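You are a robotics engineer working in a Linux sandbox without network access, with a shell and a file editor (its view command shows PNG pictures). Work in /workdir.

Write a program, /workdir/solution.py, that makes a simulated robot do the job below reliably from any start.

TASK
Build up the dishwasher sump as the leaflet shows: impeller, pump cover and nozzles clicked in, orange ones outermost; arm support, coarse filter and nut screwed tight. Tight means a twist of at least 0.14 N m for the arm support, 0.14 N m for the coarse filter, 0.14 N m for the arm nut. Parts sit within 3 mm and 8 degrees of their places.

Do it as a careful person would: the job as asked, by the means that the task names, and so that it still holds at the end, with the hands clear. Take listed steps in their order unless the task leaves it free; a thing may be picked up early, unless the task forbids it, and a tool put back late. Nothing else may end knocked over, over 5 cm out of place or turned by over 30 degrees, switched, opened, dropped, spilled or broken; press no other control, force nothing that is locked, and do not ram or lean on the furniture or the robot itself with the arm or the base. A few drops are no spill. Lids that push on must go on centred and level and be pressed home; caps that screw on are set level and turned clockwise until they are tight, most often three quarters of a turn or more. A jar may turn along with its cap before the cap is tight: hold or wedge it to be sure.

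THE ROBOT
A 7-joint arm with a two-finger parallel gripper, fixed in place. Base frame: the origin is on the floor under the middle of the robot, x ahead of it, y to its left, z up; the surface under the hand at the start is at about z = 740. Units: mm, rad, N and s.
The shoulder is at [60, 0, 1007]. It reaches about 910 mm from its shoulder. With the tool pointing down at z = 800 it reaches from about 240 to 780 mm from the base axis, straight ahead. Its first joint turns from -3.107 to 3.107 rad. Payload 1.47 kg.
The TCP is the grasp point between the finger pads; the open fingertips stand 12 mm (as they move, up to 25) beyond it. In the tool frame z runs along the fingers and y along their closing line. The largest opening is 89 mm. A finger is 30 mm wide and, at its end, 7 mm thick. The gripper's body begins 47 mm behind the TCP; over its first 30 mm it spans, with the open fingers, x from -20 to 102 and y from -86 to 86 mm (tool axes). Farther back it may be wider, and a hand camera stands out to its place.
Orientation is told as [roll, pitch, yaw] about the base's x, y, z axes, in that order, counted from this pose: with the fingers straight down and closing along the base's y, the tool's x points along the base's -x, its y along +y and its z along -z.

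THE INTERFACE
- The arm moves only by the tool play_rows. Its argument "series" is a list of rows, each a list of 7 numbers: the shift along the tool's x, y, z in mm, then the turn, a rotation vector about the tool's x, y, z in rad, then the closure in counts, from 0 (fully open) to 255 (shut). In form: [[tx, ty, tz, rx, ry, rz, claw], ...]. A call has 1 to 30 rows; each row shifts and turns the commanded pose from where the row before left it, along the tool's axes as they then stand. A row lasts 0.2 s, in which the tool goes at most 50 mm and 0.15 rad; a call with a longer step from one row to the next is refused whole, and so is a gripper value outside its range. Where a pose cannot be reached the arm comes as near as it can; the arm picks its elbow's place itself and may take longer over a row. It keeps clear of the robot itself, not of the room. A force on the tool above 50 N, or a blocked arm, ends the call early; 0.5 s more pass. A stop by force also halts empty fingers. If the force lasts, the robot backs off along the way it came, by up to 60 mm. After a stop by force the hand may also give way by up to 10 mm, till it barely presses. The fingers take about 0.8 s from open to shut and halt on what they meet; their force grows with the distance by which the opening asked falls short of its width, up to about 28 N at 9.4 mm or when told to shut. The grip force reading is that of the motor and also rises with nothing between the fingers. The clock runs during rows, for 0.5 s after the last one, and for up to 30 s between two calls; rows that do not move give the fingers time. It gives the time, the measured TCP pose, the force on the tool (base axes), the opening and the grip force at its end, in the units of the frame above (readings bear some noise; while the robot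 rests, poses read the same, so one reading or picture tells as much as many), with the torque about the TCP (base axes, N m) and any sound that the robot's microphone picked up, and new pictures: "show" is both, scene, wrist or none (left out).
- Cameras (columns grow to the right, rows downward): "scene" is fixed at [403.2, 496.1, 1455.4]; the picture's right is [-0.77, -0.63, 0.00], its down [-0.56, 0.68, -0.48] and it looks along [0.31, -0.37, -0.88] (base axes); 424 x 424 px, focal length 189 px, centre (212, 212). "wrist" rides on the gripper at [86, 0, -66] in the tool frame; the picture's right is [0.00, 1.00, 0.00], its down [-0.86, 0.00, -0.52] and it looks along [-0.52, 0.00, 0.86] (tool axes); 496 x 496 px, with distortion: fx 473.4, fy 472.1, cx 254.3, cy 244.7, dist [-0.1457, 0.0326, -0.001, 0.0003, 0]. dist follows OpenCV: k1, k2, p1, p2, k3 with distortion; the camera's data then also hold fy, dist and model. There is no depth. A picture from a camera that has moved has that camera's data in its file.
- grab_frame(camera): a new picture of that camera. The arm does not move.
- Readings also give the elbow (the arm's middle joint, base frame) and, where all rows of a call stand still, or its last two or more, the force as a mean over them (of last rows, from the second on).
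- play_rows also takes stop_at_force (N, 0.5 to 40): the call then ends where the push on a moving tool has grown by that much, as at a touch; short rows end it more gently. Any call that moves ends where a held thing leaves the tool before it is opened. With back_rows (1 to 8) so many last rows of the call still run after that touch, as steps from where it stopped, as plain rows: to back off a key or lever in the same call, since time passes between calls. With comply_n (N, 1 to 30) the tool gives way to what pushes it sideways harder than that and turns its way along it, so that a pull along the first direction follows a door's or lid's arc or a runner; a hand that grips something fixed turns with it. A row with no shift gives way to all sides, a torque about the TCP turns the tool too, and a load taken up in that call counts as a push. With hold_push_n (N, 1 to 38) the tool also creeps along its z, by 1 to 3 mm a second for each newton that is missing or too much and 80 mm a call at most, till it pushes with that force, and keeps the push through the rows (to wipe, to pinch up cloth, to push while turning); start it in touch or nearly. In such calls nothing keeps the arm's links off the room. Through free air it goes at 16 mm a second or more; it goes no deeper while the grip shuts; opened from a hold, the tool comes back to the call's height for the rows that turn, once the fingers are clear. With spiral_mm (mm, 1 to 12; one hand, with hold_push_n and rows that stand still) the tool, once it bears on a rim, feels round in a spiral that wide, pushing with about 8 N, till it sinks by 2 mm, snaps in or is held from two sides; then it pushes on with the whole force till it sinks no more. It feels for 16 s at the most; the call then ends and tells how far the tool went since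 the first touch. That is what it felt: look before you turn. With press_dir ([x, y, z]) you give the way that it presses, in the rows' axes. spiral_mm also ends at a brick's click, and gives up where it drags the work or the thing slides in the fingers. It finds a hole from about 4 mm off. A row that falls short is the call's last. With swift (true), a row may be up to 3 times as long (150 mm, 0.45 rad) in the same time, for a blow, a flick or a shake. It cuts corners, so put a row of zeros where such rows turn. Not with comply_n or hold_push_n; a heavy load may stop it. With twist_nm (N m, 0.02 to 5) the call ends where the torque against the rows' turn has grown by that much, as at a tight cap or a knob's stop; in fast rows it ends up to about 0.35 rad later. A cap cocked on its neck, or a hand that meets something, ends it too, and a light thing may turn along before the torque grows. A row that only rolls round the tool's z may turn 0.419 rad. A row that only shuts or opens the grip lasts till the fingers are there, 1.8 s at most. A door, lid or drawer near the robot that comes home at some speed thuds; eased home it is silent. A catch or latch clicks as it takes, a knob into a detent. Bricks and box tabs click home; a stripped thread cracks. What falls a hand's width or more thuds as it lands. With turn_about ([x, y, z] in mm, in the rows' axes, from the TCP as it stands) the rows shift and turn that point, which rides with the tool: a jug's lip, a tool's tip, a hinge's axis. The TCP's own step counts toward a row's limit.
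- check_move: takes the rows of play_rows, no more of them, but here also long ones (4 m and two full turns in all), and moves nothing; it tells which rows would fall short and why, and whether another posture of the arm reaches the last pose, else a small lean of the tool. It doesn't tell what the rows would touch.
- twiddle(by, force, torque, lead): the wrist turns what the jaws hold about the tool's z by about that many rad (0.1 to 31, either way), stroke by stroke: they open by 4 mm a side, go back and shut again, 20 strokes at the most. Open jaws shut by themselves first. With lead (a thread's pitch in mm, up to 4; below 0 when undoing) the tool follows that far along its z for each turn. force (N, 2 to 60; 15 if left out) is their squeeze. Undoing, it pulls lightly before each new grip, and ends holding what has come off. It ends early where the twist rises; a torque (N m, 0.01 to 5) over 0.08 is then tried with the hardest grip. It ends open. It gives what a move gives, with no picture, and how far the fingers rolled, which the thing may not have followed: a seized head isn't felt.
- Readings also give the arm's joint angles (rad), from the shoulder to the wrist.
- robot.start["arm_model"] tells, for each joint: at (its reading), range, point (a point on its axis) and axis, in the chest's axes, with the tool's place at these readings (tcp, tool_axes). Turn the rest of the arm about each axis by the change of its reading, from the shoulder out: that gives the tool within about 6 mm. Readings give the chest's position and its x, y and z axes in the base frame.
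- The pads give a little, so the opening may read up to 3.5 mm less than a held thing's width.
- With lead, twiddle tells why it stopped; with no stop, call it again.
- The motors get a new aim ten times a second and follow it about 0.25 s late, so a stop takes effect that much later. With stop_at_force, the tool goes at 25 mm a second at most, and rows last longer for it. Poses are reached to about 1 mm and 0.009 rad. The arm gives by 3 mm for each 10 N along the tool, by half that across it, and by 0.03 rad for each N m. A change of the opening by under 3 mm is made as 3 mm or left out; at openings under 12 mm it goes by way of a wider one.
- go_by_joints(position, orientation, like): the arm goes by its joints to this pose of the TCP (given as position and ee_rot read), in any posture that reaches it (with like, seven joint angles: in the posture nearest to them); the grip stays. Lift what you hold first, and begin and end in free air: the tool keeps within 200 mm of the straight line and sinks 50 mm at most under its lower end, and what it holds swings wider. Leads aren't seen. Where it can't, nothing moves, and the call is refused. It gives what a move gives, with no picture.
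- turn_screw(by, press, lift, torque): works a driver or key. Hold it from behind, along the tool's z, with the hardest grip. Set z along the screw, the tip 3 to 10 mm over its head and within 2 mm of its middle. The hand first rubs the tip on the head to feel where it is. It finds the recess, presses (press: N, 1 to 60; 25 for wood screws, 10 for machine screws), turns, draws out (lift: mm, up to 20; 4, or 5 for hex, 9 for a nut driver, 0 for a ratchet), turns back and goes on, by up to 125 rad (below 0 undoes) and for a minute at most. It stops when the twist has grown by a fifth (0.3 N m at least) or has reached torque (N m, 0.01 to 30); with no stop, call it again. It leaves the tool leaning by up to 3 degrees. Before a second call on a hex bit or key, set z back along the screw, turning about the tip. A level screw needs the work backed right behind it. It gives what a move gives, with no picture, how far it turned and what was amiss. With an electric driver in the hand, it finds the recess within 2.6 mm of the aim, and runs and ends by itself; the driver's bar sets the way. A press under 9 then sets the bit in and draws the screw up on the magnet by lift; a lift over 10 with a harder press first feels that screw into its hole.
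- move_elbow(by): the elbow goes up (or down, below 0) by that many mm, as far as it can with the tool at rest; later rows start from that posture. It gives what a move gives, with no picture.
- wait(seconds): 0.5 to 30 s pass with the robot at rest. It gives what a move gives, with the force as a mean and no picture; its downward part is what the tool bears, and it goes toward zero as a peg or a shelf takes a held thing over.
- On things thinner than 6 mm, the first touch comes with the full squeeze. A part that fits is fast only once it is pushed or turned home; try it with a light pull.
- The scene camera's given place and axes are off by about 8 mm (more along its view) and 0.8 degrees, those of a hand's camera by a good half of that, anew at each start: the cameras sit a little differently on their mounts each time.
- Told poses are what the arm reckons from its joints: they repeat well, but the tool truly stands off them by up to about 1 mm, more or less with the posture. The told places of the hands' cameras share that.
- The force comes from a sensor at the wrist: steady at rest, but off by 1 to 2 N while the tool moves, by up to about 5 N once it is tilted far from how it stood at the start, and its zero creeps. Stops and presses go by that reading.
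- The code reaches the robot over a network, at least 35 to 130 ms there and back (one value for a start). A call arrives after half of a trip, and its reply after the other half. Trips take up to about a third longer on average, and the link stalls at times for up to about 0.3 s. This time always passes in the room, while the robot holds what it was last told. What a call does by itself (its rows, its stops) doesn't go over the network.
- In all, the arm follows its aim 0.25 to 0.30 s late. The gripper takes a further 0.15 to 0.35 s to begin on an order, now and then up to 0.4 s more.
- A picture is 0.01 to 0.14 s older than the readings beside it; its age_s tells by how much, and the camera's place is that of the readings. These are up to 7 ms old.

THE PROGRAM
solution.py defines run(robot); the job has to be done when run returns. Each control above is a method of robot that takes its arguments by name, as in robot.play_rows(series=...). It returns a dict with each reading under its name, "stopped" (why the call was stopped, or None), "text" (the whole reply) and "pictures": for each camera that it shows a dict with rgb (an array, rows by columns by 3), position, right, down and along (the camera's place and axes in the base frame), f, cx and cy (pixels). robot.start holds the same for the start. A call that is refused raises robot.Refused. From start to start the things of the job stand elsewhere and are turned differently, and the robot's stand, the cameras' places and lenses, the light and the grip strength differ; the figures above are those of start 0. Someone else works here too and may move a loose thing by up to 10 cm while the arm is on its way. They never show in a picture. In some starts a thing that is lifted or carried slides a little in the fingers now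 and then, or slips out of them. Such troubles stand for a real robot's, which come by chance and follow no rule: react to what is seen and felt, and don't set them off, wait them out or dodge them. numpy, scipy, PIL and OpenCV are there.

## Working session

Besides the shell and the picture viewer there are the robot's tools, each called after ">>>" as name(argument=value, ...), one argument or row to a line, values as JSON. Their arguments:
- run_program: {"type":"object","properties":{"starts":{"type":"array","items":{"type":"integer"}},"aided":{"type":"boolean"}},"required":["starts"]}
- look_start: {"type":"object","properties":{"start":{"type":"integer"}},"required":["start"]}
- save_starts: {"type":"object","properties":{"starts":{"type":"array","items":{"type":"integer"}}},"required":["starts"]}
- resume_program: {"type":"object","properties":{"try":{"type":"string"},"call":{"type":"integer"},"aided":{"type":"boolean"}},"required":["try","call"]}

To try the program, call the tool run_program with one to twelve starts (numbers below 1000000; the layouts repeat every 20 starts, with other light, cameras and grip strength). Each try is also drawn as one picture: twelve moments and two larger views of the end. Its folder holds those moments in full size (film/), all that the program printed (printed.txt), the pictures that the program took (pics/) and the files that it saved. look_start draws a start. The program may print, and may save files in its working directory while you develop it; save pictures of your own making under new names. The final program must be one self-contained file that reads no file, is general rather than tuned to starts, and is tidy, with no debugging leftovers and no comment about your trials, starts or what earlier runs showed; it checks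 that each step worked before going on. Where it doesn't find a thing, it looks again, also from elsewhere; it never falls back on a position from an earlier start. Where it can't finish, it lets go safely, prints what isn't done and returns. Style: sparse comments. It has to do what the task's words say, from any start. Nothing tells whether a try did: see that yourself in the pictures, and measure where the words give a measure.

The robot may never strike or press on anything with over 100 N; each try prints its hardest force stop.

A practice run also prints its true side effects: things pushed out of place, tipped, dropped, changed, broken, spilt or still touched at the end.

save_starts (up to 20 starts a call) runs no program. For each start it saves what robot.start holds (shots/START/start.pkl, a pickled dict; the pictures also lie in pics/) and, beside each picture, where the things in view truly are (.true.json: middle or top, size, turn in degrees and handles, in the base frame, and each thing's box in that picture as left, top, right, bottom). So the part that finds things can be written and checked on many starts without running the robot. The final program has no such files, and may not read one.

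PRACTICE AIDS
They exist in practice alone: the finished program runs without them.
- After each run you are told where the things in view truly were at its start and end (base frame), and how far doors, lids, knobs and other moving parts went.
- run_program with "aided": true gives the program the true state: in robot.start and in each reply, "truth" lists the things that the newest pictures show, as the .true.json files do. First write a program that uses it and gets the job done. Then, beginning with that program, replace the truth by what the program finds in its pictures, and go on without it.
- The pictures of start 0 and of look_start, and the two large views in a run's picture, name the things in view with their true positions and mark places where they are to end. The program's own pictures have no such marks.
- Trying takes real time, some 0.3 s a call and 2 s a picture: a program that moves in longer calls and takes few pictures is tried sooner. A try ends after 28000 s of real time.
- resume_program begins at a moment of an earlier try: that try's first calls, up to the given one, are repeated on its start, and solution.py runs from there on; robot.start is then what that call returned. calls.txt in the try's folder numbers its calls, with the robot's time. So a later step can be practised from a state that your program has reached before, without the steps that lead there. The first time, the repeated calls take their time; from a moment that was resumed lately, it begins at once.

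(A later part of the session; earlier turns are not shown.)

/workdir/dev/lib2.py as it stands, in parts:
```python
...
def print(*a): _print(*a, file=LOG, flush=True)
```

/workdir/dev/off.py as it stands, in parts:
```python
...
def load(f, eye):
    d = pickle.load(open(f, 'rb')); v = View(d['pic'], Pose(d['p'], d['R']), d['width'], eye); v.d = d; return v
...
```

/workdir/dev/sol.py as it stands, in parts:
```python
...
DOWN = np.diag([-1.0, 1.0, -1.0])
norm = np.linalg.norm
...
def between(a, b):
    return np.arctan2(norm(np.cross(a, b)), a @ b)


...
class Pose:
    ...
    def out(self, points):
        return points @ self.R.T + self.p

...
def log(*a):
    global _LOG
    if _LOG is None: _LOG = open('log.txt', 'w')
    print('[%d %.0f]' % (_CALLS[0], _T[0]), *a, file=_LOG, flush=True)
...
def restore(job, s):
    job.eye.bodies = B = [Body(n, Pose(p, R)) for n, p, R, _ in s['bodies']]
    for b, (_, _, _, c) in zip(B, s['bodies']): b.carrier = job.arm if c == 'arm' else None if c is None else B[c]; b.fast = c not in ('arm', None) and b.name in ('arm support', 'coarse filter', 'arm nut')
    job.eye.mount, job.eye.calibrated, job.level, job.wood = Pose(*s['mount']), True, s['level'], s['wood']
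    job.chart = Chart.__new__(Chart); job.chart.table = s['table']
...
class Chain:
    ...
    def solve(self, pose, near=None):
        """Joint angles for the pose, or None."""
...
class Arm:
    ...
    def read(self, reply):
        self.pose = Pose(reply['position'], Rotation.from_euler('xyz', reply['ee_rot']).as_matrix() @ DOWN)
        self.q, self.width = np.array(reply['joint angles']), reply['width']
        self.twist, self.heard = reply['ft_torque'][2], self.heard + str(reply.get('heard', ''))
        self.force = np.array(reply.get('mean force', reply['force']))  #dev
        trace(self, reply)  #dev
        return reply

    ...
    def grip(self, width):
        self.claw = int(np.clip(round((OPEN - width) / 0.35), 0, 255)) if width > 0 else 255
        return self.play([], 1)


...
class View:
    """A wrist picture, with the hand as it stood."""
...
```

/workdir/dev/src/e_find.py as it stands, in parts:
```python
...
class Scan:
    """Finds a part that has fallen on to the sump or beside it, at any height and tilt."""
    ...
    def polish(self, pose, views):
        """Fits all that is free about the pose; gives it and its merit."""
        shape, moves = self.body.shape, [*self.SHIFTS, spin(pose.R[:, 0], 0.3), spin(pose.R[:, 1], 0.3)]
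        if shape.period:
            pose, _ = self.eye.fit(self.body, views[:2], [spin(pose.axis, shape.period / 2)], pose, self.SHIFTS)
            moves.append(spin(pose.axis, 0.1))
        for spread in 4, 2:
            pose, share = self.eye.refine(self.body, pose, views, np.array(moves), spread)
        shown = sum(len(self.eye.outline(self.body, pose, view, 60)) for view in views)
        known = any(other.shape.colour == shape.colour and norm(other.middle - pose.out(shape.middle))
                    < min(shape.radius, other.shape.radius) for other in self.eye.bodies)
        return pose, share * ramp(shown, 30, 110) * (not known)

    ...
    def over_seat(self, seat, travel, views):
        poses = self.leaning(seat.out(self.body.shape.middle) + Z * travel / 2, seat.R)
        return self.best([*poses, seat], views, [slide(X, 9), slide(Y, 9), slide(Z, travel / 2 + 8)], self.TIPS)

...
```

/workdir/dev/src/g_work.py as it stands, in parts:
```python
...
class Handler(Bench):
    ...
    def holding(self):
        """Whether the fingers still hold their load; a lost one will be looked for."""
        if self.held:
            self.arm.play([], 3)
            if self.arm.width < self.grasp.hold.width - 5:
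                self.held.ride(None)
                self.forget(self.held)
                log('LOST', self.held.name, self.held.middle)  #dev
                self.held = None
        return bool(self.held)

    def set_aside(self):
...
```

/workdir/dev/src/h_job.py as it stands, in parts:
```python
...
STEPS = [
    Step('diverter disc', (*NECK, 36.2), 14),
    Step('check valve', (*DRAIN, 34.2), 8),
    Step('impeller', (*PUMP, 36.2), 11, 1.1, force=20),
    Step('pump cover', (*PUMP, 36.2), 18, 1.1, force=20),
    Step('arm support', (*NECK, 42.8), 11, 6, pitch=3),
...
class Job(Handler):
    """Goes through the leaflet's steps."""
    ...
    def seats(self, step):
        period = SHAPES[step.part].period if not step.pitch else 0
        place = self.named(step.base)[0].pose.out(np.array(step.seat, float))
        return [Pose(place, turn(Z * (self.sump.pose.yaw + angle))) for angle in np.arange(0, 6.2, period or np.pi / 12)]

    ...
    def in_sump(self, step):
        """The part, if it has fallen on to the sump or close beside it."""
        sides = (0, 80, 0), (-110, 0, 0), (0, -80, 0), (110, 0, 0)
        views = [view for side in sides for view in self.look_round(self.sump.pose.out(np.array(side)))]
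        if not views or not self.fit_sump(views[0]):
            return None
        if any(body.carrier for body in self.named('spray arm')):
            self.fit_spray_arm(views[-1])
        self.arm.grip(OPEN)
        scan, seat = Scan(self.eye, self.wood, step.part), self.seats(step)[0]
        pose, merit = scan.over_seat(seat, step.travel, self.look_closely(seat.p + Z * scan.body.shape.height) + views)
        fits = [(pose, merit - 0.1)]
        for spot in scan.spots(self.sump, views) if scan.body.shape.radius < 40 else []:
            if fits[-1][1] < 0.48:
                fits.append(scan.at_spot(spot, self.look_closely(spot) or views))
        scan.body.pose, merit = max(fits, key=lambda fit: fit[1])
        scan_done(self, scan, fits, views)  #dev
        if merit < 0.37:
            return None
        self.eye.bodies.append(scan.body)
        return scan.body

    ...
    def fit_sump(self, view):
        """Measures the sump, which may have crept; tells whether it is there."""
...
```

```bash
cd /workdir/runs && for k in 120 125 126 131; do echo "## $k"; grep -E "DROP|SCAN|RESULT|TROUBLE|search|LOST|left the|route" 027_start$k/log.txt | cut -c1-220; done
```

```text
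## 120
[20 65] route diverter disc [747.34 -83.31 747.83] Hold(width=18, low=5.5, high=15, across=None) 0.0 1.1889683909942965 None
[29 99] DROP diverter disc hover [64.89  0.33 56.83]
[31 102] TROUBLE dropped
[32 103] LOST diverter disc [553.03 -72.83 834.56]
[34 107] search diverter disc 2 []
[46 136] SCAN #7 diverter disc [0.71] at [65.14 -0.25 44.9 ] ERR [-1.04 -0.57  0.73] tilt 0.5/0.0 yaw -81.6/-82.0
[46 136] route diverter disc [551.96 -72.57 784.73] Hold(width=18, low=5.5, high=15, across=None) 0.0 2.73561332135532 None
[63 184] RESULT diverter disc d ok
[63 184] route check valve [330.56 -48.42 751.78] Hold(width=12, low=11, high=22, across=None) 0.0 2.2306860073854295 None
[72 201] DROP check valve hover [ 0.23 52.15 48.1 ]
[74 204] TROUBLE dropped
[75 205] LOST check valve [601.24  -5.79 830.18]
[77 209] search check valve 2 []
[89 238] SCAN #22 check valve [0.57] at [ 0.17 52.05 48.22] ERR [-0.28 -0.51  2.05] tilt 0.8/0.0 yaw -87.7/60.0
[89 238] RESULT check valve d ok
[89 238] route impeller [ 496.59 -232.99  748.68] Hold(width=14, low=9.5, high=17, across=None) 0.0 1.422849874764787 None
[98 261] DROP impeller hover [  0.56 -49.78  53.44]
[100 264] TROUBLE dropped
[101 265] LOST impeller [498.92  -9.92 832.02]
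[103 268] search impeller 2 []
[115 298] SCAN #29 impeller [0.61] at [ -0.36 -50.36  46.38] ERR [-0.45 -1.03  0.21] tilt 0.3/0.0 yaw -87.7/-131.0
[115 298] route impeller [498.55  -9.03 786.21] Hold(width=14, low=9.5, high=17, across=None) 0.0 2.0504717265810397 None
[125 324] RESULT impeller d ok
[125 324] route pump cover [ 391.74 -369.97  752.13] Hold(width=46.8, low=8.5, high=23, across=None) 0.0 0.9062280910077923 None
[134 343] DROP pump cover hover [  0.35 -50.91  60.88]
[136 346] TROUBLE dropped
[137 347] LOST pump cover [497.94  -9.85 842.81]
[139 351] search pump cover 2 []
[151 381] SCAN #37 pump cover [0.61] at [ -0.48 -50.55  50.05] ERR [-0.7  -1.23 -0.12] tilt 0.4/0.0 yaw -88.0/-93.0
[151 381] route pump cover [498.3   -9.23 789.88] Hold(width=46.8, low=8.5, high=23, across=None) 0.0 2.693760067566099 None
[161 406] RESULT pump cover d ok
[161 406] route arm support [ 507.02 -322.88  764.75] Hold(width=30, low=22, high=62, across=None) 77.0 1.3911718074155281 [ 519.58 -335.68  739.83]
[174 440] route arm support [ 519.58 -335.68  796.48] Hold(width=30, low=22, high=62, across=None) 0.0 1.0375322882409914 None
[182 462] DROP arm support travel [65.49 -0.74 78.4 ]
[184 465] TROUBLE dropped
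[185 466] LOST arm support [551.84 -72.33 904.98]
[186 468]    . play_ {'series': 20, 'show': 'wrist'} p [539.2, -80.1, 945.3] F [ 0.8 -0.2  0.5] T [0.05, 0.1, 0.0] w 0.0 STOP in row 5: the held thing left the tool; the commanded pose is now the measured one  
[186 468] TROUBLE a move was stopped in row 5: the held thing left the tool; the commanded pose is now the measured one
[203 510] search arm support 12 []
[216 548] SCAN #46 arm support [0.61] at [ 64.74  -0.22 104.68] ERR [-0.14 -0.88 -0.49] tilt 0.1/0.0 yaw -90.5/24.0
[216 548] route arm support [543.86 -75.88 844.51] Hold(width=30, low=22, high=62, across=None) 0.0 1.0378969282196597 None
[251 635] RESULT arm support d ok
[251 635] route filter screen [577.83 407.53 748.33] Hold(width=52, low=4.5, high=17, across=1.5707963267948966) 0.0 1.57771948793369 None
[260 658] DROP filter screen hover [  0.54   0.14 163.68]
[262 661] TROUBLE dropped
[263 662] LOST filter screen [544.11 -11.72 941.51]
[265 668] search filter screen 2 []
[277 699] SCAN #57 filter screen [-0.1] at [-0.23 -0.17 74.74] ERR [-0.56 -0.97  0.57] tilt 0.5/0.0 yaw -90.6/-91.0
[292 746] search filter screen 12 []
[304 778] search filter screen 12 []
[304 778] TROUBLE the filter screen was not found
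[304 778] RESULT filter screen d FAILED the filter screen was not found
[304 778] route fine filter [ 671.77 -262.03  782.83] Hold(width=80, low=77.5, high=86, across=None) 0.0 1.4517762234114682 None
[313 802] DROP fine filter travel [-69.95  -0.49 104.8 ]
[315 805] TROUBLE dropped
[316 806] LOST fine filter [545.19  59.08 917.43]
[318 810] search fine filter 2 []
[340 862] search fine filter 12 []
[352 894] search fine filter 12 []
[352 894] TROUBLE the fine filter was not found
[352 894] RESULT fine filter d FAILED the fine filter was not found
[352 894] route coarse filter [ 385.85 -210.81  773.74] Hold(width=48, low=5, high=80, across=None) 59.99999999999999 1.66245798014259 [ 459.58 -275.68  739.83]
[364 927] route coarse filter [ 459.58 -275.68  790.43] Hold(width=11, low=87.5, high=101, across=1.5707963267948966) 0.0 1.162504958468201 None
[374 949] DROP coarse filter travel [-70.15  -0.47 115.8 ]
[376 952] TROUBLE dropped
[377 953] LOST coarse filter [545.4   59.   936.33]
[379 959] search coarse filter 2 []
[401 1012] search coarse filter 12 []
[413 1043] search coarse filter 12 []
[413 1043] TROUBLE the coarse filter was not found
[413 1043] RESULT coarse filter d FAILED the coarse filter was not found
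## 125
[22 68] route diverter disc [ 429.68 -189.75  748.02] Hold(width=18, low=5.5, high=15, across=None) 0.0 1.2105819943373246 None
[30 100] DROP diverter disc travel [64.33  0.06 74.7 ]
[32 102] TROUBLE dropped
[33 104] LOST diverter disc [546.08   2.11 852.52]
[35 108] search diverter disc 2 []
[47 136] SCAN #3 diverter disc [0.73] at [61.72  2.48 58.44] ERR [ 0.32 -0.41  0.46] tilt 0.6/0.0 yaw -80.1/-80.0
[47 136] route diverter disc [549.32   5.59 798.46] Hold(width=18, low=5.5, high=15, across=None) 0.0 1.5910017284998625 None
[64 172] RESULT diverter disc d ok
[64 172] route check valve [ 613.62 -153.89  751.97] Hold(width=12, low=11, high=22, across=None) 0.0 1.0963810978644069 None
[72 188] DROP check valve travel [ 0.74 51.96 67.  ]
[74 190] TROUBLE dropped
[75 191] LOST check valve [588.58  73.53 848.17]
[77 195] search check valve 2 []
[89 223] SCAN #14 check valve [0.67] at [-4.45 50.57 48.04] ERR [ 0.62 -0.41  0.06] tilt 44.1/46.0 yaw -83.7/-18.0
[89 223] route check valve [586.62  78.59 788.06] Hold(width=12, low=11, high=22, across=None) 50.0 3.274822157997379 [ 499.38 -266.03  740.02]
[102 258] route check valve [ 499.38 -266.03  751.97] Hold(width=12, low=11, high=22, across=None) 0.0 1.108095230211398 None
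[119 290] RESULT check valve d ok
[119 290] route impeller [ 515.9  -168.5   748.87] Hold(width=14, low=9.5, high=17, across=None) 0.0 1.4069609894115778 None
[128 306] DROP impeller hover [  0.63 -49.93  53.27]
[130 309] TROUBLE dropped
[131 310] LOST impeller [487.51  57.83 831.94]
[133 313] search impeller 2 []
[145 343] SCAN #33 impeller [0.6] at [ -0.74 -50.62  47.02] ERR [0.29 0.21 1.04] tilt 2.4/0.0 yaw -81.0/-83.0
[145 343] route impeller [487.29  59.21 787.04] Hold(width=14, low=9.5, high=17, across=None) 0.0 2.028730121399587 None
[155 367] RESULT impeller d ok
[155 367] route pump cover [ 312.07 -168.44  752.32] Hold(width=46.8, low=8.5, high=23, across=None) 0.0 1.2427668474457594 None
[164 385] DROP pump cover hover [ -0.12 -50.17  59.75]
[166 388] TROUBLE dropped
[167 389] LOST pump cover [488.15  58.66 841.97]
[169 392] search pump cover 2 []
[181 421] SCAN #41 pump cover [0.64] at [ -0.12 -49.65  49.94] ERR [ 0.93 -0.04 -0.04] tilt 0.2/0.0 yaw -81.2/-174.0
[181 421] route pump cover [487.93  58.96 789.96] Hold(width=46.8, low=8.5, high=23, across=None) 0.0 2.6507252679560267 None
[191 445] RESULT pump cover d ok
[191 445] route arm support [ 698.94 -205.28  764.94] Hold(width=30, low=22, high=62, across=None) 77.0 1.6176375141023067 [ 679.38 -186.03  740.02]
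[202 475] route arm support [ 679.38 -186.03  796.67] Hold(width=30, low=22, high=62, across=None) 0.0 1.0344649986876964 None
[211 496] DROP arm support hover [64.9   0.37 58.93]
[213 499] TROUBLE dropped
[214 500] LOST arm support [547.25   2.37 885.2 ]
[216 507]    . play_ {'series': 4, 'show': 'wrist'} p [497.9, 43.1, 1028.2] F [-0.1  1.  -5.7] T [-0.07, 0.02, -0.02] w 0.0 STOP in row 4: the held thing left the tool; the commanded pose is now the measured one  
[216 507] TROUBLE a move was stopped in row 4: the held thing left the tool; the commanded pose is now the measured one
[231 550] search arm support 12 []
[251 602] search arm support 12 []
[251 602] TROUBLE the arm support was not found
[251 602] RESULT arm support d FAILED the arm support was not found
## 126
[22 68] route diverter disc [ 366.28 -385.86  748.49] Hold(width=18, low=5.5, high=15, across=None) 0.0 1.2018725104716048 None
[30 101] DROP diverter disc travel [65.29 -0.57 74.6 ]
[32 104] TROUBLE dropped
[33 105] LOST diverter disc [578.96 -60.54 853.49]
[35 109] search diverter disc 2 []
[47 138] SCAN #3 diverter disc [0.69] at [69.68  2.58 58.58] ERR [0.49 2.4  1.07] tilt 0.0/0.0 yaw -83.1/-83.0
[47 138] route diverter disc [581.49 -65.6  799.07] Hold(width=18, low=5.5, high=15, across=None) 0.0 1.604028999571426 None
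[64 170] RESULT diverter disc d ok
[64 170] route check valve [ 412.03 -290.25  752.44] Hold(width=12, low=11, high=22, across=None) 0.0 1.9473934966410822 None
[74 197] DROP check valve hover [ 0.41 52.36 48.4 ]
[76 199] TROUBLE dropped
[77 200] LOST check valve [632.19   3.02 830.55]
[79 204] search check valve 2 []
[91 232] SCAN #18 check valve [0.57] at [ 2.8  54.45 47.37] ERR [ 0.26  2.19 -0.14] tilt 30.8/31.0 yaw -97.1/-6.0
[91 232] route check valve [635.26   0.19 787.86] Hold(width=12, low=11, high=22, across=None) 29.999999999999996 5.065722757455479 [ 480.69 -199.82  740.49]
[102 257] route check valve [ 480.69 -199.82  752.44] Hold(width=12, low=11, high=22, across=None) 0.0 1.1303248939165749 None
[119 283] RESULT check valve d ok
[119 283] route impeller [ 520.05 -455.51  749.34] Hold(width=14, low=9.5, high=17, across=None) 0.0 1.4034503189111538 None
[128 303] DROP impeller hover [ -0.19 -50.61  52.3 ]
[130 305] TROUBLE dropped
[131 307] LOST impeller [530.69   5.72 832.05]
[133 310] search impeller 2 []
[145 340] SCAN #39 impeller [0.6] at [ -0.56 -50.31  44.98] ERR [ 0.57  3.4  -0.52] tilt 0.3/0.0 yaw -91.5/-133.0
[145 340] route impeller [530.57   7.4  785.48] Hold(width=14, low=9.5, high=17, across=None) 0.0 2.722813047734991 None
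[156 367] RESULT impeller d ok
[156 367] route pump cover [ 765.71 -303.78  752.79] Hold(width=46.8, low=8.5, high=23, across=None) 20.0 1.05793007509217 [ 380.69 -399.82  740.49]
[167 392] route pump cover [ 380.69 -399.82  752.79] Hold(width=46.8, low=8.5, high=23, across=None) 0.0 0.9241181422820539 None
[175 406] DROP pump cover travel [  0.03 -49.87  79.3 ]
[177 409] TROUBLE dropped
[178 410] LOST pump cover [530.5    7.5  862.09]
[180 414] search pump cover 2 []
[196 466] SCAN #47 pump cover [0.34, 0.58] at [ 36.65 -54.06  54.9 ] ERR [ 0.27  2.6  -0.61] tilt 2.8/3.0 yaw 0.0/-84.0
[196 466] TROUBLE there is no way to take the pump cover
[196 466] RESULT pump cover d FAILED there is no way to take the pump cover
[196 466] route arm support [ 593.3  -218.03  765.42] Hold(width=30, low=22, high=62, across=None) 85.0 2.626879360587516 [ 420.69 -459.82  740.49]
[208 497] route arm support [ 420.69 -459.82  797.14] Hold(width=30, low=22, high=62, across=None) 0.0 1.035424244058453 None
[218 522] DROP arm support hover [65.61 -0.13 60.23]
[220 524] TROUBLE dropped
[221 525] LOST arm support [578.16 -58.81 888.08]
[223 531] search arm support 2 []
[235 562] SCAN #59 arm support [0.02] at [72.82 -3.85 88.54] ERR [-67.93  -2.06   6.04] tilt 0.6/91.0 yaw -91.4/-92.0
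[250 609] search arm support 12 []
[262 640] search arm support 12 []
[262 640] TROUBLE the arm support was not found
[262 640] RESULT arm support d FAILED the arm support was not found
## 131
[20 64] route diverter disc [ 401.55 -116.41  747.  ] Hold(width=18, low=5.5, high=15, across=None) 0.0 1.201557250955715 None
[29 99] DROP diverter disc hover [64.71  0.15 55.6 ]
[31 102] TROUBLE dropped
[32 103] LOST diverter disc [502.42  32.44 832.1 ]
[34 107] search diverter disc 2 []
[46 136] SCAN #8 diverter disc [0.68] at [65.25 -0.4  45.7 ] ERR [-1.22  0.9   0.69] tilt 0.2/0.0 yaw -91.1/-91.0
[46 136] RESULT diverter disc d ok
[46 136] route check valve [ 330.8  -306.33  750.95] Hold(width=12, low=11, high=22, across=None) 0.0 1.1257149692941375 None
[54 160] DROP check valve travel [ 0.21 52.02 67.8 ]
[56 163] TROUBLE dropped
[57 164] LOST check valve [555.83  95.59 848.65]
[59 168] search check valve 2 []
[77 228] SCAN #11 check valve [0.26, 0.54] at [12.92 51.78 48.23] ERR [-0.79  0.93 -1.78] tilt 93.4/94.0 yaw 84.0/-178.0
[77 228] route check valve [555.21  82.93 787.22] Hold(width=12, low=11, high=22, across=None) 110.0 4.727062643733336 [ 522.32 -114.91  749.48]
[88 250] route check valve [ 524.36 -126.46  747.2 ] Hold(width=12, low=11, high=22, across=None) 97.0 2.1759731175648396 [ 364.36 -386.46  739.  ]
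[100 272] route check valve [ 364.36 -386.46  750.95] Hold(width=12, low=11, high=22, across=None) 0.0 1.0700912700661787 None
[113 296] RESULT check valve d ok
[113 296] route impeller [ 258.38 -292.83  747.85] Hold(width=14, low=9.5, high=17, across=None) 0.0 1.4061154740625181 None
[122 315] DROP impeller hover [ -0.61 -49.33  53.64]
[124 318] TROUBLE dropped
[125 319] LOST impeller [453.57  98.85 831.59]
[127 323] search impeller 2 []
[139 353] SCAN #32 impeller [0.63] at [ -0.02 -50.42  46.32] ERR [-1.67  1.2  -0.69] tilt 0.1/0.0 yaw -90.9/167.0
[139 353] route impeller [453.33  98.2  785.31] Hold(width=14, low=9.5, high=17, across=None) 0.0 2.0374269825891833 None
[149 378] RESULT impeller d ok
[149 378] route pump cover [ 300.66 -180.44  751.3 ] Hold(width=46.8, low=8.5, high=23, across=None) 0.0 1.3185826295034766 None
[153 388] search pump cover 2 [ 225.   -168.81  751.3 ]
[153 388] route pump cover [ 225.   -168.81  751.3 ] Hold(width=46.8, low=8.5, high=23, across=None) -20.0 1.0515358719287164 [ 324.36 -406.46  739.  ]
[164 409] route pump cover [ 324.36 -406.46  751.3 ] Hold(width=46.8, low=8.5, high=23, across=None) 0.0 0.9089211403889638 None
[172 425] DROP pump cover travel [  0.68 -48.17  79.6 ]
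[174 428] TROUBLE dropped
[175 429] LOST pump cover [456.2   97.87 861.3 ]
[177 432] search pump cover 2 []
[189 462] SCAN #41 pump cover [0.57] at [  0.1  -50.19  50.81] ERR [-1.37  0.3  -0.19] tilt 0.7/0.0 yaw -91.2/-70.0
[189 462] route pump cover [453.63  98.3  789.81] Hold(width=46.8, low=8.5, high=23, across=None) 0.0 2.33469332835499 None
[200 489] RESULT pump cover d ok
[200 489] route arm support [ 670.16 -114.66  763.92] Hold(width=30, low=22, high=62, across=None) 110.0 0.758124882128601 [ 491.4  -166.46  784.03]
[211 515] route arm support [ 544.36 -166.46  763.92] Hold(width=30, low=22, high=62, across=None) 85.0 0.9500640917235745 [ 304.36 -386.46  739.  ]
[222 539] route arm support [ 304.36 -386.46  795.65] Hold(width=30, low=22, high=62, across=None) 0.0 1.0383440718958847 None
[231 564] DROP arm support travel [65.64  0.69 79.  ]
[233 566] TROUBLE dropped
[234 568] LOST arm support [503.32  31.91 904.85]
[235 570]    . play_ {'series': 20, 'show': 'wrist'} p [492.3, 20.8, 946.8] F [-0.6 -0.2  0.2] T [0.03, -0.1, -0.02] w 0.0 STOP in row 5: the held thing left the tool; the commanded pose is now the measured one  
[235 570] TROUBLE a move was stopped in row 5: the held thing left the tool; the commanded pose is now the measured one
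[250 611] search arm support 12 []
[262 648] SCAN #54 arm support [0.56] at [ 65.     0.07 105.21] ERR [-0.98  0.87 -0.8 ] tilt 0.2/0.0 yaw -94.0/47.0
[262 648] route arm support [494.02  28.87 844.2 ] Hold(width=30, low=22, high=62, across=None) 0.0 1.0381453492399244 None
[297 736] RESULT arm support d ok
[297 736] route filter screen [487.44 418.52 747.5 ] Hold(width=52, low=4.5, high=17, across=1.5707963267948966) 0.0 1.5219554218189515 None
[306 755] DROP filter screen hover [  0.41   1.66 162.9 ]
[308 758] TROUBLE dropped
[309 759] LOST filter screen [499.52  94.87 940.  ]
[311 764] search filter screen 2 []
[333 816] search filter screen 12 []
[345 848] search filter screen 12 []
[345 848] TROUBLE the filter screen was not found
[345 848] RESULT filter screen d FAILED the filter screen was not found
[345 848] route fine filter [ 647.7  -274.45  782.  ] Hold(width=80, low=77.5, high=86, across=None) 0.0 1.4504800108210734 None
[354 875] DROP fine filter travel [-69.66  -1.03 105.5 ]
[356 878] TROUBLE dropped
[357 880] LOST fine filter [503.45 164.21 917.6 ]
[359 883] search fine filter 2 [542.15 -38.04 778.91]
[359 883] TROUBLE there is no way to take the fine filter
[359 883] RESULT fine filter d FAILED there is no way to take the fine filter
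[359 883] route coarse filter [ 424.77 -270.16  772.91] Hold(width=11, low=87.5, high=101, across=1.5707963267948966) -59.99999999999999 1.6161469837474223 [ 444.36 -306.46  739.  ]
[370 910] route coarse filter [ 444.36 -306.46  789.6 ] Hold(width=11, low=87.5, high=101, across=1.5707963267948966) 0.0 1.151316135757269 None
[382 938] TROUBLE the way is barred
[385 945] TROUBLE a move was stopped in row 19: the force on the tool passed its limit at 57 N (the readings are from after the stop); the commanded pose is now the measured one
[392 956] route coarse filter [484.36 353.54 789.6 ] Hold(width=11, low=87.5, high=101, across=1.5707963267948966) 0.0 1.1105491735206512 None
[401 976] search sump 2 []
[415 1014] search sump 12 []
[418 1030] search sump 2 []
[432 1068] search sump 12 []
[435 1083] search sump 2 []
[449 1121] search sump 12 [499.13  94.45 775.5 ]
[449 1121] TROUBLE the sump is not where it should be
[456 1136] route coarse filter [484.36 353.54 789.6 ] Hold(width=11, low=87.5, high=101, across=1.5707963267948966) 0.0 1.1105491735206512 None
[465 1157] search sump 2 []
[479 1195] search sump 12 [499.12  92.94 775.5 ]
[482 1211] search sump 2 []
[496 1249] search sump 12 []
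[499 1265] search sump 2 []
[513 1303] search sump 12 [499.46  97.33 775.5 ]
[513 1303] TROUBLE the sump is not where it should be
[513 1303] RESULT coarse filter d FAILED the sump is not where it should be
```

View /workdir/runs/027_start125/film.png

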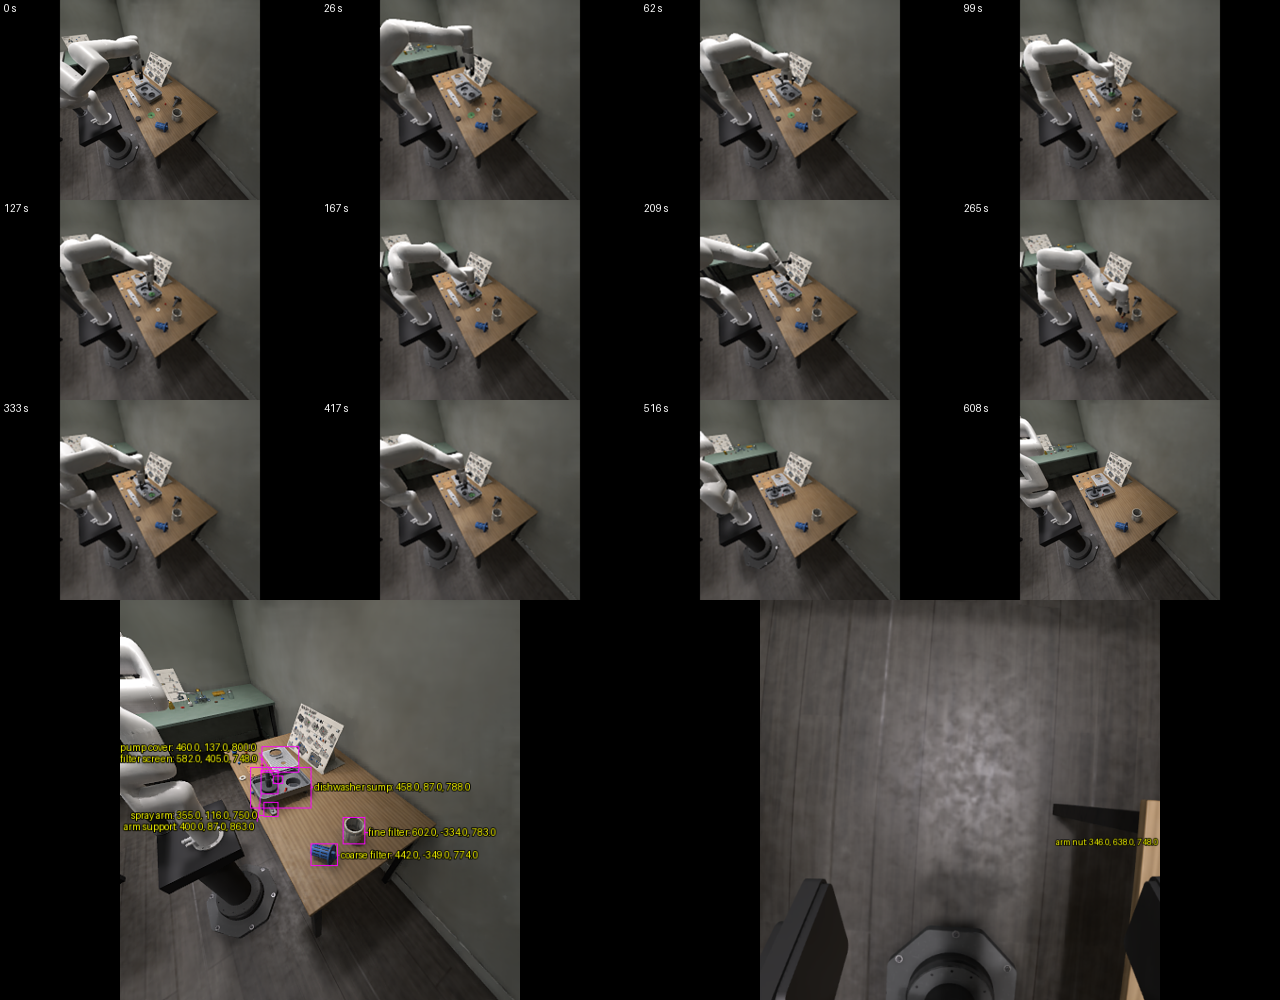

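```bash
cd /workdir && cat dev/lg.sh; dev/lg.sh 027_start125 209 218; dev/lg.sh 027_start120 180 188;  dev/lg.sh 027_start126 216 226; grep -h -A3 "left the tool" runs/02[0-2]*/log.txt runs/01[5-9]*/log.txt | cut -c1-200 | head -60
```

```text
#!/bin/bash
# lg.sh RUN FROM TO: compact log of calls FROM..TO
awk -v a=$2 -v b=$3 '{n=substr($1,2)+0; if (n>=a && n<=b) print}' /workdir/runs/$1/log.txt | grep -v "\] way \|\] landed" | sed "s/play_ //; s/'series': //; s/stop_at_force/saf/; s/, 'show': 'wrist'/ pic/; s/; the commanded pose.*//; s/the force on the tool chang//; s/  */ /g; s/ moved \[[^]]*\]//" | cut -c1-${4:-190}
[209 493] . {25 pic} p [546.9, 2.2, 892.1] F [ 0.2 0. -1.1] T [-0.02, -0.06, 0.0] w 29.6 
[209 493] still #48 arm support share 0.58 tool [-0.64 0.87 -0. ] rot [0. 0. 0.] ERR [ 0.91 0.3 -0.53] tilt 0.2/0.0 yaw 143.7/-36.0
[209 493] sunk #49 arm support share 0.56 tool [-0.04 0.85 -0.54] rot [-0. -0.78 0. ] ERR [0.52 0.75 0.01] tilt 0.8/0.0 yaw 143.7/-36.0
[209 493] slid #50 arm support share 0.57 tool [-0.41 0.85 -0.12] rot [-0. -0.39 -0. ] ERR [ 0.75 0.47 -0.4 ] tilt 0.4/0.0 yaw 143.7/-36.0
[209 493] load [np.float64(0.54), np.float64(0.53), np.float64(0.54)]
[209 493] base #51 sump share 0.86 tool [-0.46 0.49 -0. ] rot [-0. 0. 0.04] ERR [ 0.69 -0.65 0.52] tilt 0.0/0.0 yaw -81.3/-81.0
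[210 495] . {2} p [546.9, 2.2, 873.0] F [0. 0.2 0.2] T [-0.03, 0.0, 0.01] w 39.6 
[211 496] . {4} p [546.9, 2.3, 873.1] F [-0.1 0.2 0. ] T [-0.02, -0.01, 0.0] w 39.6 
[211 496] DROP arm support hover [64.9 0.37 58.93]
[212 498] . {4} p [546.6, 2.4, 902.6] F [-0.4 0.1 0. ] T [-0.01, -0.04, 0.0] w 39.6 
[213 499] . {1} p [546.4, 2.1, 902.7] F [-0.7 -0.1 0.1] T [-0.06, 0.03, -0.02] w 19.6 
[213 499] TROUBLE dropped
[214 500] . {3} p [546.4, 2.1, 902.7] F [-1.4 -0.7 0.1] T [-0.05, 0.02, -0.02] w 19.6 
[214 500] LOST arm support [547.25 2.37 885.2 ]
[215 506] . {19 pic} p [495.9, -38.1, 1022.5] F [ -0.2 0.4 -21.9] T [0.03, 0.14, 0.01] w 19.6 
[216 507] . {4 pic} p [497.9, 43.1, 1028.2] F [-0.1 1. -5.7] T [-0.07, 0.02, -0.02] w 0.0 STOP in row 4: the held thing left the tool
[216 507] TROUBLE a move was stopped in row 4: the held thing left the tool
[217 516] . {30} p [-124.6, 433.6, 1136.5] F [-0.4 0.2 0.2] T [-0.04, -0.06, -0.01] w 0.0 
[218 518] . {9 pic} p [-85.7, 342.9, 1134.3] F [ 0. -0.4 -0.2] T [-0.05, -0.05, -0.01] w 0.0 
[180 454] . {3} p [519.4, -335.9, 854.0] F [ 0.3 -0.1 -0.3] T [0.03, 0.04, 0.0] w 30.0 
[181 460] . {25} p [550.8, -73.3, 893.0] F [ 0.1 -0.2 0.3] T [0.04, 0.0, 0.0] w 40.0 
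[182 462] . {4} p [550.8, -73.4, 893.0] F [ 0.3 -0.1 0.4] T [0.05, 0.03, 0.0] w 40.0 
[182 462] DROP arm support travel [65.49 -0.74 78.4 ]
[183 463] . {4} p [551.0, -73.5, 923.1] F [ 0.5 -0.1 0.8] T [0.03, 0.08, 0.0] w 40.0 
[184 465] . {1} p [552.0, -72.7, 923.1] F [1.7 0.3 0.4] T [0.04, 0.04, 0.01] w 7.6 
[184 465] TROUBLE dropped
[185 466] . {3} p [552.0, -72.7, 923.1] F [2.8 0.9 0.4] T [0.02, -0.02, 0.0] w 7.6 
[185 466] LOST arm support [551.84 -72.33 904.98]
[186 468] . {20 pic} p [539.2, -80.1, 945.3] F [ 0.8 -0.2 0.5] T [0.05, 0.1, 0.0] w 0.0 STOP in row 5: the held thing left the tool
[186 468] TROUBLE a move was stopped in row 5: the held thing left the tool
[187 473] . {25 pic} p [-61.9, 354.2, 1132.0] F [ 0.6 -0.3 0.4] T [0.02, 0.05, 0.02] w 0.0 {'out of reach, approached as far as the arm can': "row 23 (row 23: the arm would meet the robot's 
[187 473] unwind [ 1.63 -0.63 0.19 2.23 0.15 1.2 -0.2 ]
[188 474] . {5} p [-92.3, 444.8, 1119.4] F [-0.1 0.4 0.2] T [0.02, 0.03, 0.01] w 0.0 
[216 519] . {1 pic} p [578.6, -59.1, 892.0] F [ 0.2 0.1 -0.9] T [-0.01, 0.04, 0.0] w 29.2 
[216 519] still #53 arm support share 0.49 tool [ 1.9 -0.65 0. ] rot [0. 0. 0.] ERR [-0.56 2.57 -0.05] tilt 0.2/1.0 yaw -166.4/17.0
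[216 519] sunk #54 arm support share 0.36 tool [ 0.08 -0.65 2.24] rot [0. 1.56 0. ] ERR [ 0.31 0.97 -2.29] tilt 1.6/1.0 yaw -166.4/17.0
[216 519] slid #55 arm support share 0.57 tool [ 1.65 -0.71 1.17] rot [ 0. -0.12 -0. ] ERR [-0.49 2.32 -1.22] tilt 0.3/1.0 yaw -166.4/17.0
[216 519] load [np.float64(0.36), np.float64(0.29), np.float64(0.43)]
[216 519] base #56 sump share 0.67 tool [ 0.77 -0.21 0. ] rot [0. 0. 0.34] ERR [0.73 4.38 0.99] tilt 0.0/0.0 yaw -91.9/-92.0
[217 520] . {2} p [579.6, -59.5, 876.4] F [ 0.6 -0.4 -0.1] T [0.05, 0.09, 0.0] w 39.6 
[218 522] . {4} p [579.7, -59.4, 876.6] F [ 0.6 -0.4 -0.2] T [0.08, 0.12, 0.0] w 39.6 
[218 522] DROP arm support hover [65.61 -0.13 60.23]
[219 523] . {4} p [579.2, -59.1, 906.9] F [ 0.3 0.2 -0.3] T [-0.01, 0.07, 0.0] w 39.6 
[220 524] . {1} p [579.3, -59.2, 907.3] F [ 0.4 -0.2 0.2] T [-0.05, 0.14, 0.03] w 20.4 
[220 524] TROUBLE dropped
[221 525] . {3} p [579.3, -59.2, 907.3] F [ 0.6 -0.8 1.4] T [-0.06, 0.14, 0.04] w 20.4 
[221 525] LOST arm support [578.16 -58.81 888.08]
[222 530] . {19 pic} p [522.1, -92.8, 1023.2] F [ 0.9 -0.2 -1.4] T [0.03, 0.11, -0.01] w 19.9 
[223 531] . {4 pic} p [530.9, -11.9, 1023.9] F [ 0.4 0.1 -1.8] T [0.07, -0.01, 0.03] w 19.9 
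[223 531] search arm support 2 []
[224 535] . {4 pic} p [609.0, -36.9, 1023.8] F [ 1.3 -0.3 -1.4] T [-0.01, 0.05, -0.01] w 19.9 
[225 536] . {4 pic} p [608.5, 45.7, 1023.9] F [ 0.3 0.2 -1.6] T [0.03, 0.0, 0.01] w 19.9 
[226 538] . {4 pic} p [542.5, 66.0, 1023.5] F [ 0.1 -0.4 -1.4] T [0.07, 0.12, 0.03] w 19.9 
[509 1107]    . play_ {'series': 29, 'twist_nm': 0.12} p [540.9, 28.9, 906.1] F [-0.6 -0.2  0.4] T [0.08, -0.03, 0.0] w 0.0 STOP in row 3: the held thing left the tool; the commanded pose is now the m
[509 1107] screw -1.682 [-4.32 -5.7  -4.33] 0.0
[510 1108]    . play_ {'series': 2} p [541.4, 28.9, 906.1] F [-0.5 -0.3  0.3] T [0.07, -0.03, 0.0] w 0.0 STOP in row 2: the held thing left the tool; the commanded pose is now the measured one  
[510 1108] tighten -1.653 [-4.81 -5.73 -4.33] 0.0
[511 1109]    . play_ {'series': 2} p [542.5, 28.7, 906.0] F [-1.8 -1.9  3.7] T [0.12, -0.02, 0.01] w 0.0   
[511 1109] tighten -1.616 [-4.85 -5.92 -4.43] 0.01
--
[531 1143]    . play_ {'series': 29, 'twist_nm': 0.12} p [529.5, 35.6, 905.5] F [-0.8 -1.1  2.1] T [0.14, -0.07, 0.01] w 0.0 STOP in row 4: the held thing left the tool; the commanded pose is now the 
[531 1143] screw -1.557 [  5.07 -17.58  -5.62] 0.01
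[532 1144]    . play_ {'series': 2} p [530.5, 35.6, 905.3] F [-2.8 -1.9  4.8] T [0.13, 0.02, 0.01] w 0.0   
[532 1144] tighten -1.517 [  3.9  -18.47  -5.85] 0.01
--
[553 1178]    . play_ {'series': 29, 'twist_nm': 0.12} p [519.3, 32.7, 896.0] F [ 1.2 -2.  -1.2] T [0.03, -0.04, -0.01] w 0.0 STOP in row 3: the held thing left the tool; the commanded pose is now the
[553 1178] screw -1.63 [ 15.67   7.82 -16.57] -0.01
[554 1179]    . play_ {'series': 2} p [520.2, 32.6, 895.6] F [ 0.4 -4.6  1.6] T [0.03, 0.02, 0.02] w 0.0   
[554 1179] tighten -1.595 [ 15.53   6.07 -17.17] 0.02
--
[410 921]    . play_ {'series': 3} p [291.7, 439.9, 805.1] F [0.2 0.4 0.9] T [-0.06, 0.04, 0.0] w 0.0 STOP in row 3: the held thing left the tool; the commanded pose is now the measured one  
[410 921] TROUBLE a move was stopped in row 3: the held thing left the tool; the commanded pose is now the measured one
[411 922]    . play_ {'series': 3} p [291.8, 439.9, 805.1] F [0.2 0.4 0.9] T [-0.03, 0.03, 0.01] w 0.0   
[411 922] LOST thrust washer [292.66 441.52 783.12]
[411 922] way 2 1022.9531745730166 [ 0.63  0.38  0.47  2.1  -0.25  0.73  0.21]
--
[242 578]    . play_ {'series': 2} p [561.3, 408.3, 943.1] F [-0.4  0.8  0.5] T [-0.12, -0.03, -0.01] w 0.0 STOP in row 2: the held thing left the tool; the commanded pose is now the measured one  
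[242 578] TROUBLE a move was stopped in row 2: the held thing left the tool; the commanded pose is now the measured one
[243 579]    . play_ {'series': 3} p [561.4, 408.1, 942.8] F [-0.3  0.6  0.2] T [-0.12, -0.04, -0.01] w 0.0   
[243 579] LOST spray arm [561.07 408.44 912.24]
[243 579] way 2 1022.7626864411269 [ 0.67  0.66  0.02  1.19 -0.01  1.3  -1.11]
--
[152 391]    . play_ {'series': 30} p [585.0, 498.4, 902.7] F [0.4 0.  0.5] T [-0.03, 0.09, 0.02] w 0.0 STOP in row 4: the held thing left the tool; the commanded pose is now the measured one  
[152 391] TROUBLE a move was stopped in row 4: the held thing left the tool; the commanded pose is now the measured one
[153 392]    . play_ {'series': 3} p [585.0, 498.5, 902.7] F [0.2 0.1 0.5] T [-0.04, 0.06, 0.0] w 0.0   
[153 392] LOST filter screen [589.66 499.24 879.27]
[153 392] way 2 1019.8175151233708 [ 1.05  0.65 -0.29  1.56 -0.64  0.49  1.26]
--
[161 407]    . play_ {'series': 3} p [627.2, 541.8, 811.6] F [0.1 0.2 0.5] T [-0.05, 0.04, -0.01] w 0.0 STOP in row 3: the held thing left the tool; the commanded pose is now the measured one  
[161 407] TROUBLE a move was stopped in row 3: the held thing left the tool; the commanded pose is now the measured one
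[162 408]    . play_ {'series': 3} p [627.3, 541.8, 811.8] F [-0.2  0.1  0.5] T [-0.04, 0.01, -0.01] w 0.0   
[162 408] LOST filter screen [627.7  541.85 787.75]
[162 408] way 2 1014.7485966913821 [ 0.9   1.07 -0.13  1.01 -0.36  0.69  0.97]
--
[213 520]    . play_ {'series': 3} p [522.2, -175.9, 892.1] F [ 0.1 -0.3  0.5] T [0.04, 0.02, 0.01] w 0.0 STOP in row 3: the held thing left the tool; the commanded pose is now the measured one  
[213 520] TROUBLE a move was stopped in row 3: the held thing left the tool; the commanded pose is now the measured one
[214 522]    . play_ {'series': 3} p [522.2, -175.9, 892.1] F [ 0.1 -0.2  0.4] T [0.02, 0.01, 0.01] w 0.0   
[214 522] LOST coarse filter [ 522.19 -175.9   830.35]
[214 522] way 2 1023.1643324951721 [-0.57  0.17  0.21  2.06 -0.05  0.91  0.74]
--
[393 888]    . play_ {'series': 29, 'twist_nm': 0.12} p [444.1, 46.9, 919.7] F [ 0.7 -0.4  2. ] T [-0.12, -0.06, -0.01] w 0.0 STOP in row 3: the held thing left the tool; the commanded pose is now the
[393 888] TROUBLE the fingers lost the arm nut
[394 889]    . play_ {'series': 3} p [444.4, 47.0, 919.8] F [0.2 0.2 0.4] T [-0.06, 0.02, -0.01] w 0.0   
[394 889] LOST arm nut [444.75  46.85 899.58]
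--
[281 605]    . play_ {'series': 17, 'show': 'wrist'} p [497.6, -241.3, 936.6] F [0.3 0.  0.6] T [-0.01, 0.03, 0.0] w 0.0 STOP in row 12: the held thing left the tool; the commanded pose is now the mea
[281 605] TROUBLE a move was stopped in row 12: the held thing left the tool; the commanded pose is now the measured one
[282 606]    . play_ {'series': 3} p [497.7, -241.2, 936.6] F [0.1 0.2 0.4] T [-0.02, 0.02, -0.01] w 0.0   
[282 606] LOST blue nozzle [ 497.51 -241.33  911.95]
[282 606] way 2 1022.5131191184174 [ 0.61  0.33 -1.22  1.97  0.35  1.09  0.28]
--
[381 765]    . play_ {'series': 1} p [479.6, -243.3, 781.8] F [0.  0.3 0.3] T [-0.05, 0.01, -0.01] w 0.0 STOP in row 1: the held thing left the tool; the commanded pose is now the measured one  
[381 765] TROUBLE a move was stopped in row 1: the held thing left the tool; the commanded pose is now the measured one
```

```bash
cd /workdir/dev && python3 - <<'E'
p='src/g_work.py'; s=open(p).read()
s=s.replace("""                log('LOST', self.held.name, self.held.middle)  #dev
                self.held = None
""","""                log('LOST', self.held.name, self.held.middle)  #dev
                self.held = None
                self.arm.grip(self.grasp.opening)
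""")
open(p,'w').write(s)
p='src/e_find.py'; s=open(p).read()
s=s.replace("""        known = any(other.shape.colour == shape.colour and norm(other.middle - pose.out(shape.middle))
                    < min(shape.radius, other.shape.radius) for other in self.eye.bodies)
""","""        known = any(other.shape.colour == shape.colour and norm(other.middle - pose.out(shape.middle))
                    < min(shape.radius, other.shape.radius, 25) for other in self.eye.bodies)
""")
open(p,'w').write(s)
p='src/h_job.py'; s=open(p).read()
s=s.replace("""        if not views or not self.fit_sump(views[0]):
            return None
""","""        if not views:
            return None
        self.fit_sump(views[0])
""")
open(p,'w').write(s)
E
cat > t48.py <<'E'
from off import *
def load_scan(f):
    d = pickle.load(open(f, 'rb')); s = d['state']; r = _Rob = type('R', (), {'Refused': Exception})(); v0 = d['views'][0]
    r.start = {**s['start'], 't': 0, 'position': v0['p'], 'ee_rot': Rotation.from_matrix(v0['R'] @ DOWN).as_euler('xyz'), 'joint angles': np.zeros(7), 'width': v0['width'], 'force': [0, 0, 0], 'ft_torque': [0, 0, 0]}
    job = Job(r); job.start = s['start']; restore(job, s); job.done = s['done']; job.arm.q = job.chain.solve(job.arm.pose)
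    mk = lambda v: View(v['pic'], Pose(v['p'], v['R']), v['width'], job.eye)
    return job, [mk(v) for v in d['views']], [([mk(v) for v in vs], m) for vs, m in d['sets']], d
if __name__ == '__main__':
    for f in ['027_start120/s057', '027_start120/s037', '027_start120/s046', '027_start131/s054', '027_start125/s041', '027_start126/s059']:
        job, views, sets, d = load_scan('/workdir/runs/%s.pkl' % f)
        for i in (5, 6, 7, 9, 4):
            step = STEPS[i]; job.eye.bodies = [b for b in job.eye.bodies if b.name != step.part]
            scan, seat = Scan(job.eye, job.wood, step.part), job.seats(step)[0]
            pose, merit = scan.over_seat(seat, step.travel, sets[0][0] + views)
            print(f, step.part, '%.2f' % merit, pose.p - seat.p, 'tilt %.1f' % np.degrees(between(pose.axis, Z)), flush=True)
E
OMP_NUM_THREADS=1 OPENBLAS_NUM_THREADS=1 python3 t48.py 2>&1 | tail -50
```

```text
027_start120/s057 filter screen 0.72 [-0.04  0.16  0.52] tilt 0.3
027_start120/s057 fine filter 0.47 [-2.48 -2.91 -6.28] tilt 3.5
027_start120/s057 coarse filter 0.60 [  0.21  -0.78 -14.4 ] tilt 0.8
027_start120/s057 spray arm 0.14 [ 2.13  0.29 15.68] tilt 4.9
027_start120/s057 arm support 0.29 [ 0.32  1.17 -0.9 ] tilt 0.7
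027_start120/s037 filter screen 0.35 [0.67 5.28 4.15] tilt 0.8
027_start120/s037 fine filter 0.42 [ -2.35   1.17 -44.92] tilt 1.4
027_start120/s037 coarse filter 0.65 [  0.52   0.38 -52.19] tilt 0.5
027_start120/s037 spray arm 0.09 [ 2.59 -4.61 -4.  ] tilt 8.7
027_start120/s037 arm support 0.18 [ 7.42  5.18 -6.16] tilt 8.3
027_start120/s046 filter screen 0.44 [0.94 5.21 3.72] tilt 0.6
027_start120/s046 fine filter 0.42 [ -1.83   3.5  -46.63] tilt 2.9
027_start120/s046 coarse filter 0.65 [ -0.37  -0.12 -52.13] tilt 0.3
027_start120/s046 spray arm 0.12 [-4.37  4.61 27.49] tilt 5.2
027_start120/s046 arm support 0.74 [-0.17  0.35  4.84] tilt 0.1
027_start131/s054 filter screen 0.43 [1.04 5.47 3.55] tilt 0.5
027_start131/s054 fine filter 0.46 [ -0.79   2.57 -47.42] tilt 2.3
027_start131/s054 coarse filter 0.63 [ -0.47  -0.95 -52.44] tilt 0.7
027_start131/s054 spray arm 0.10 [ 8.36 -3.   53.69] tilt 3.4
027_start131/s054 arm support 0.72 [-0.29 -0.16  5.49] tilt 0.2
027_start125/s041 filter screen 0.44 [  1.76   0.14 -63.1 ] tilt 4.7
027_start125/s041 fine filter 0.44 [  3.7    0.73 -46.42] tilt 2.6
027_start125/s041 coarse filter 0.64 [  0.11  -0.04 -51.72] tilt 0.2
027_start125/s041 spray arm 0.09 [ 8.24  5.69 49.43] tilt 2.2
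027_start125/s041 arm support 0.18 [ 8.49  4.93 -8.5 ] tilt 6.8
027_start126/s059 filter screen 0.28 [0.41 0.82 4.2 ] tilt 0.7
027_start126/s059 fine filter 0.23 [ -3.83   0.68 -48.21] tilt 2.9
027_start126/s059 coarse filter 0.44 [  0.64   1.24 -53.6 ] tilt 1.0
027_start126/s059 spray arm 0.11 [-11.69  11.73  18.22] tilt 2.3
027_start126/s059 arm support 0.14 [ 8.3  -0.81 -9.61] tilt 6.5
```

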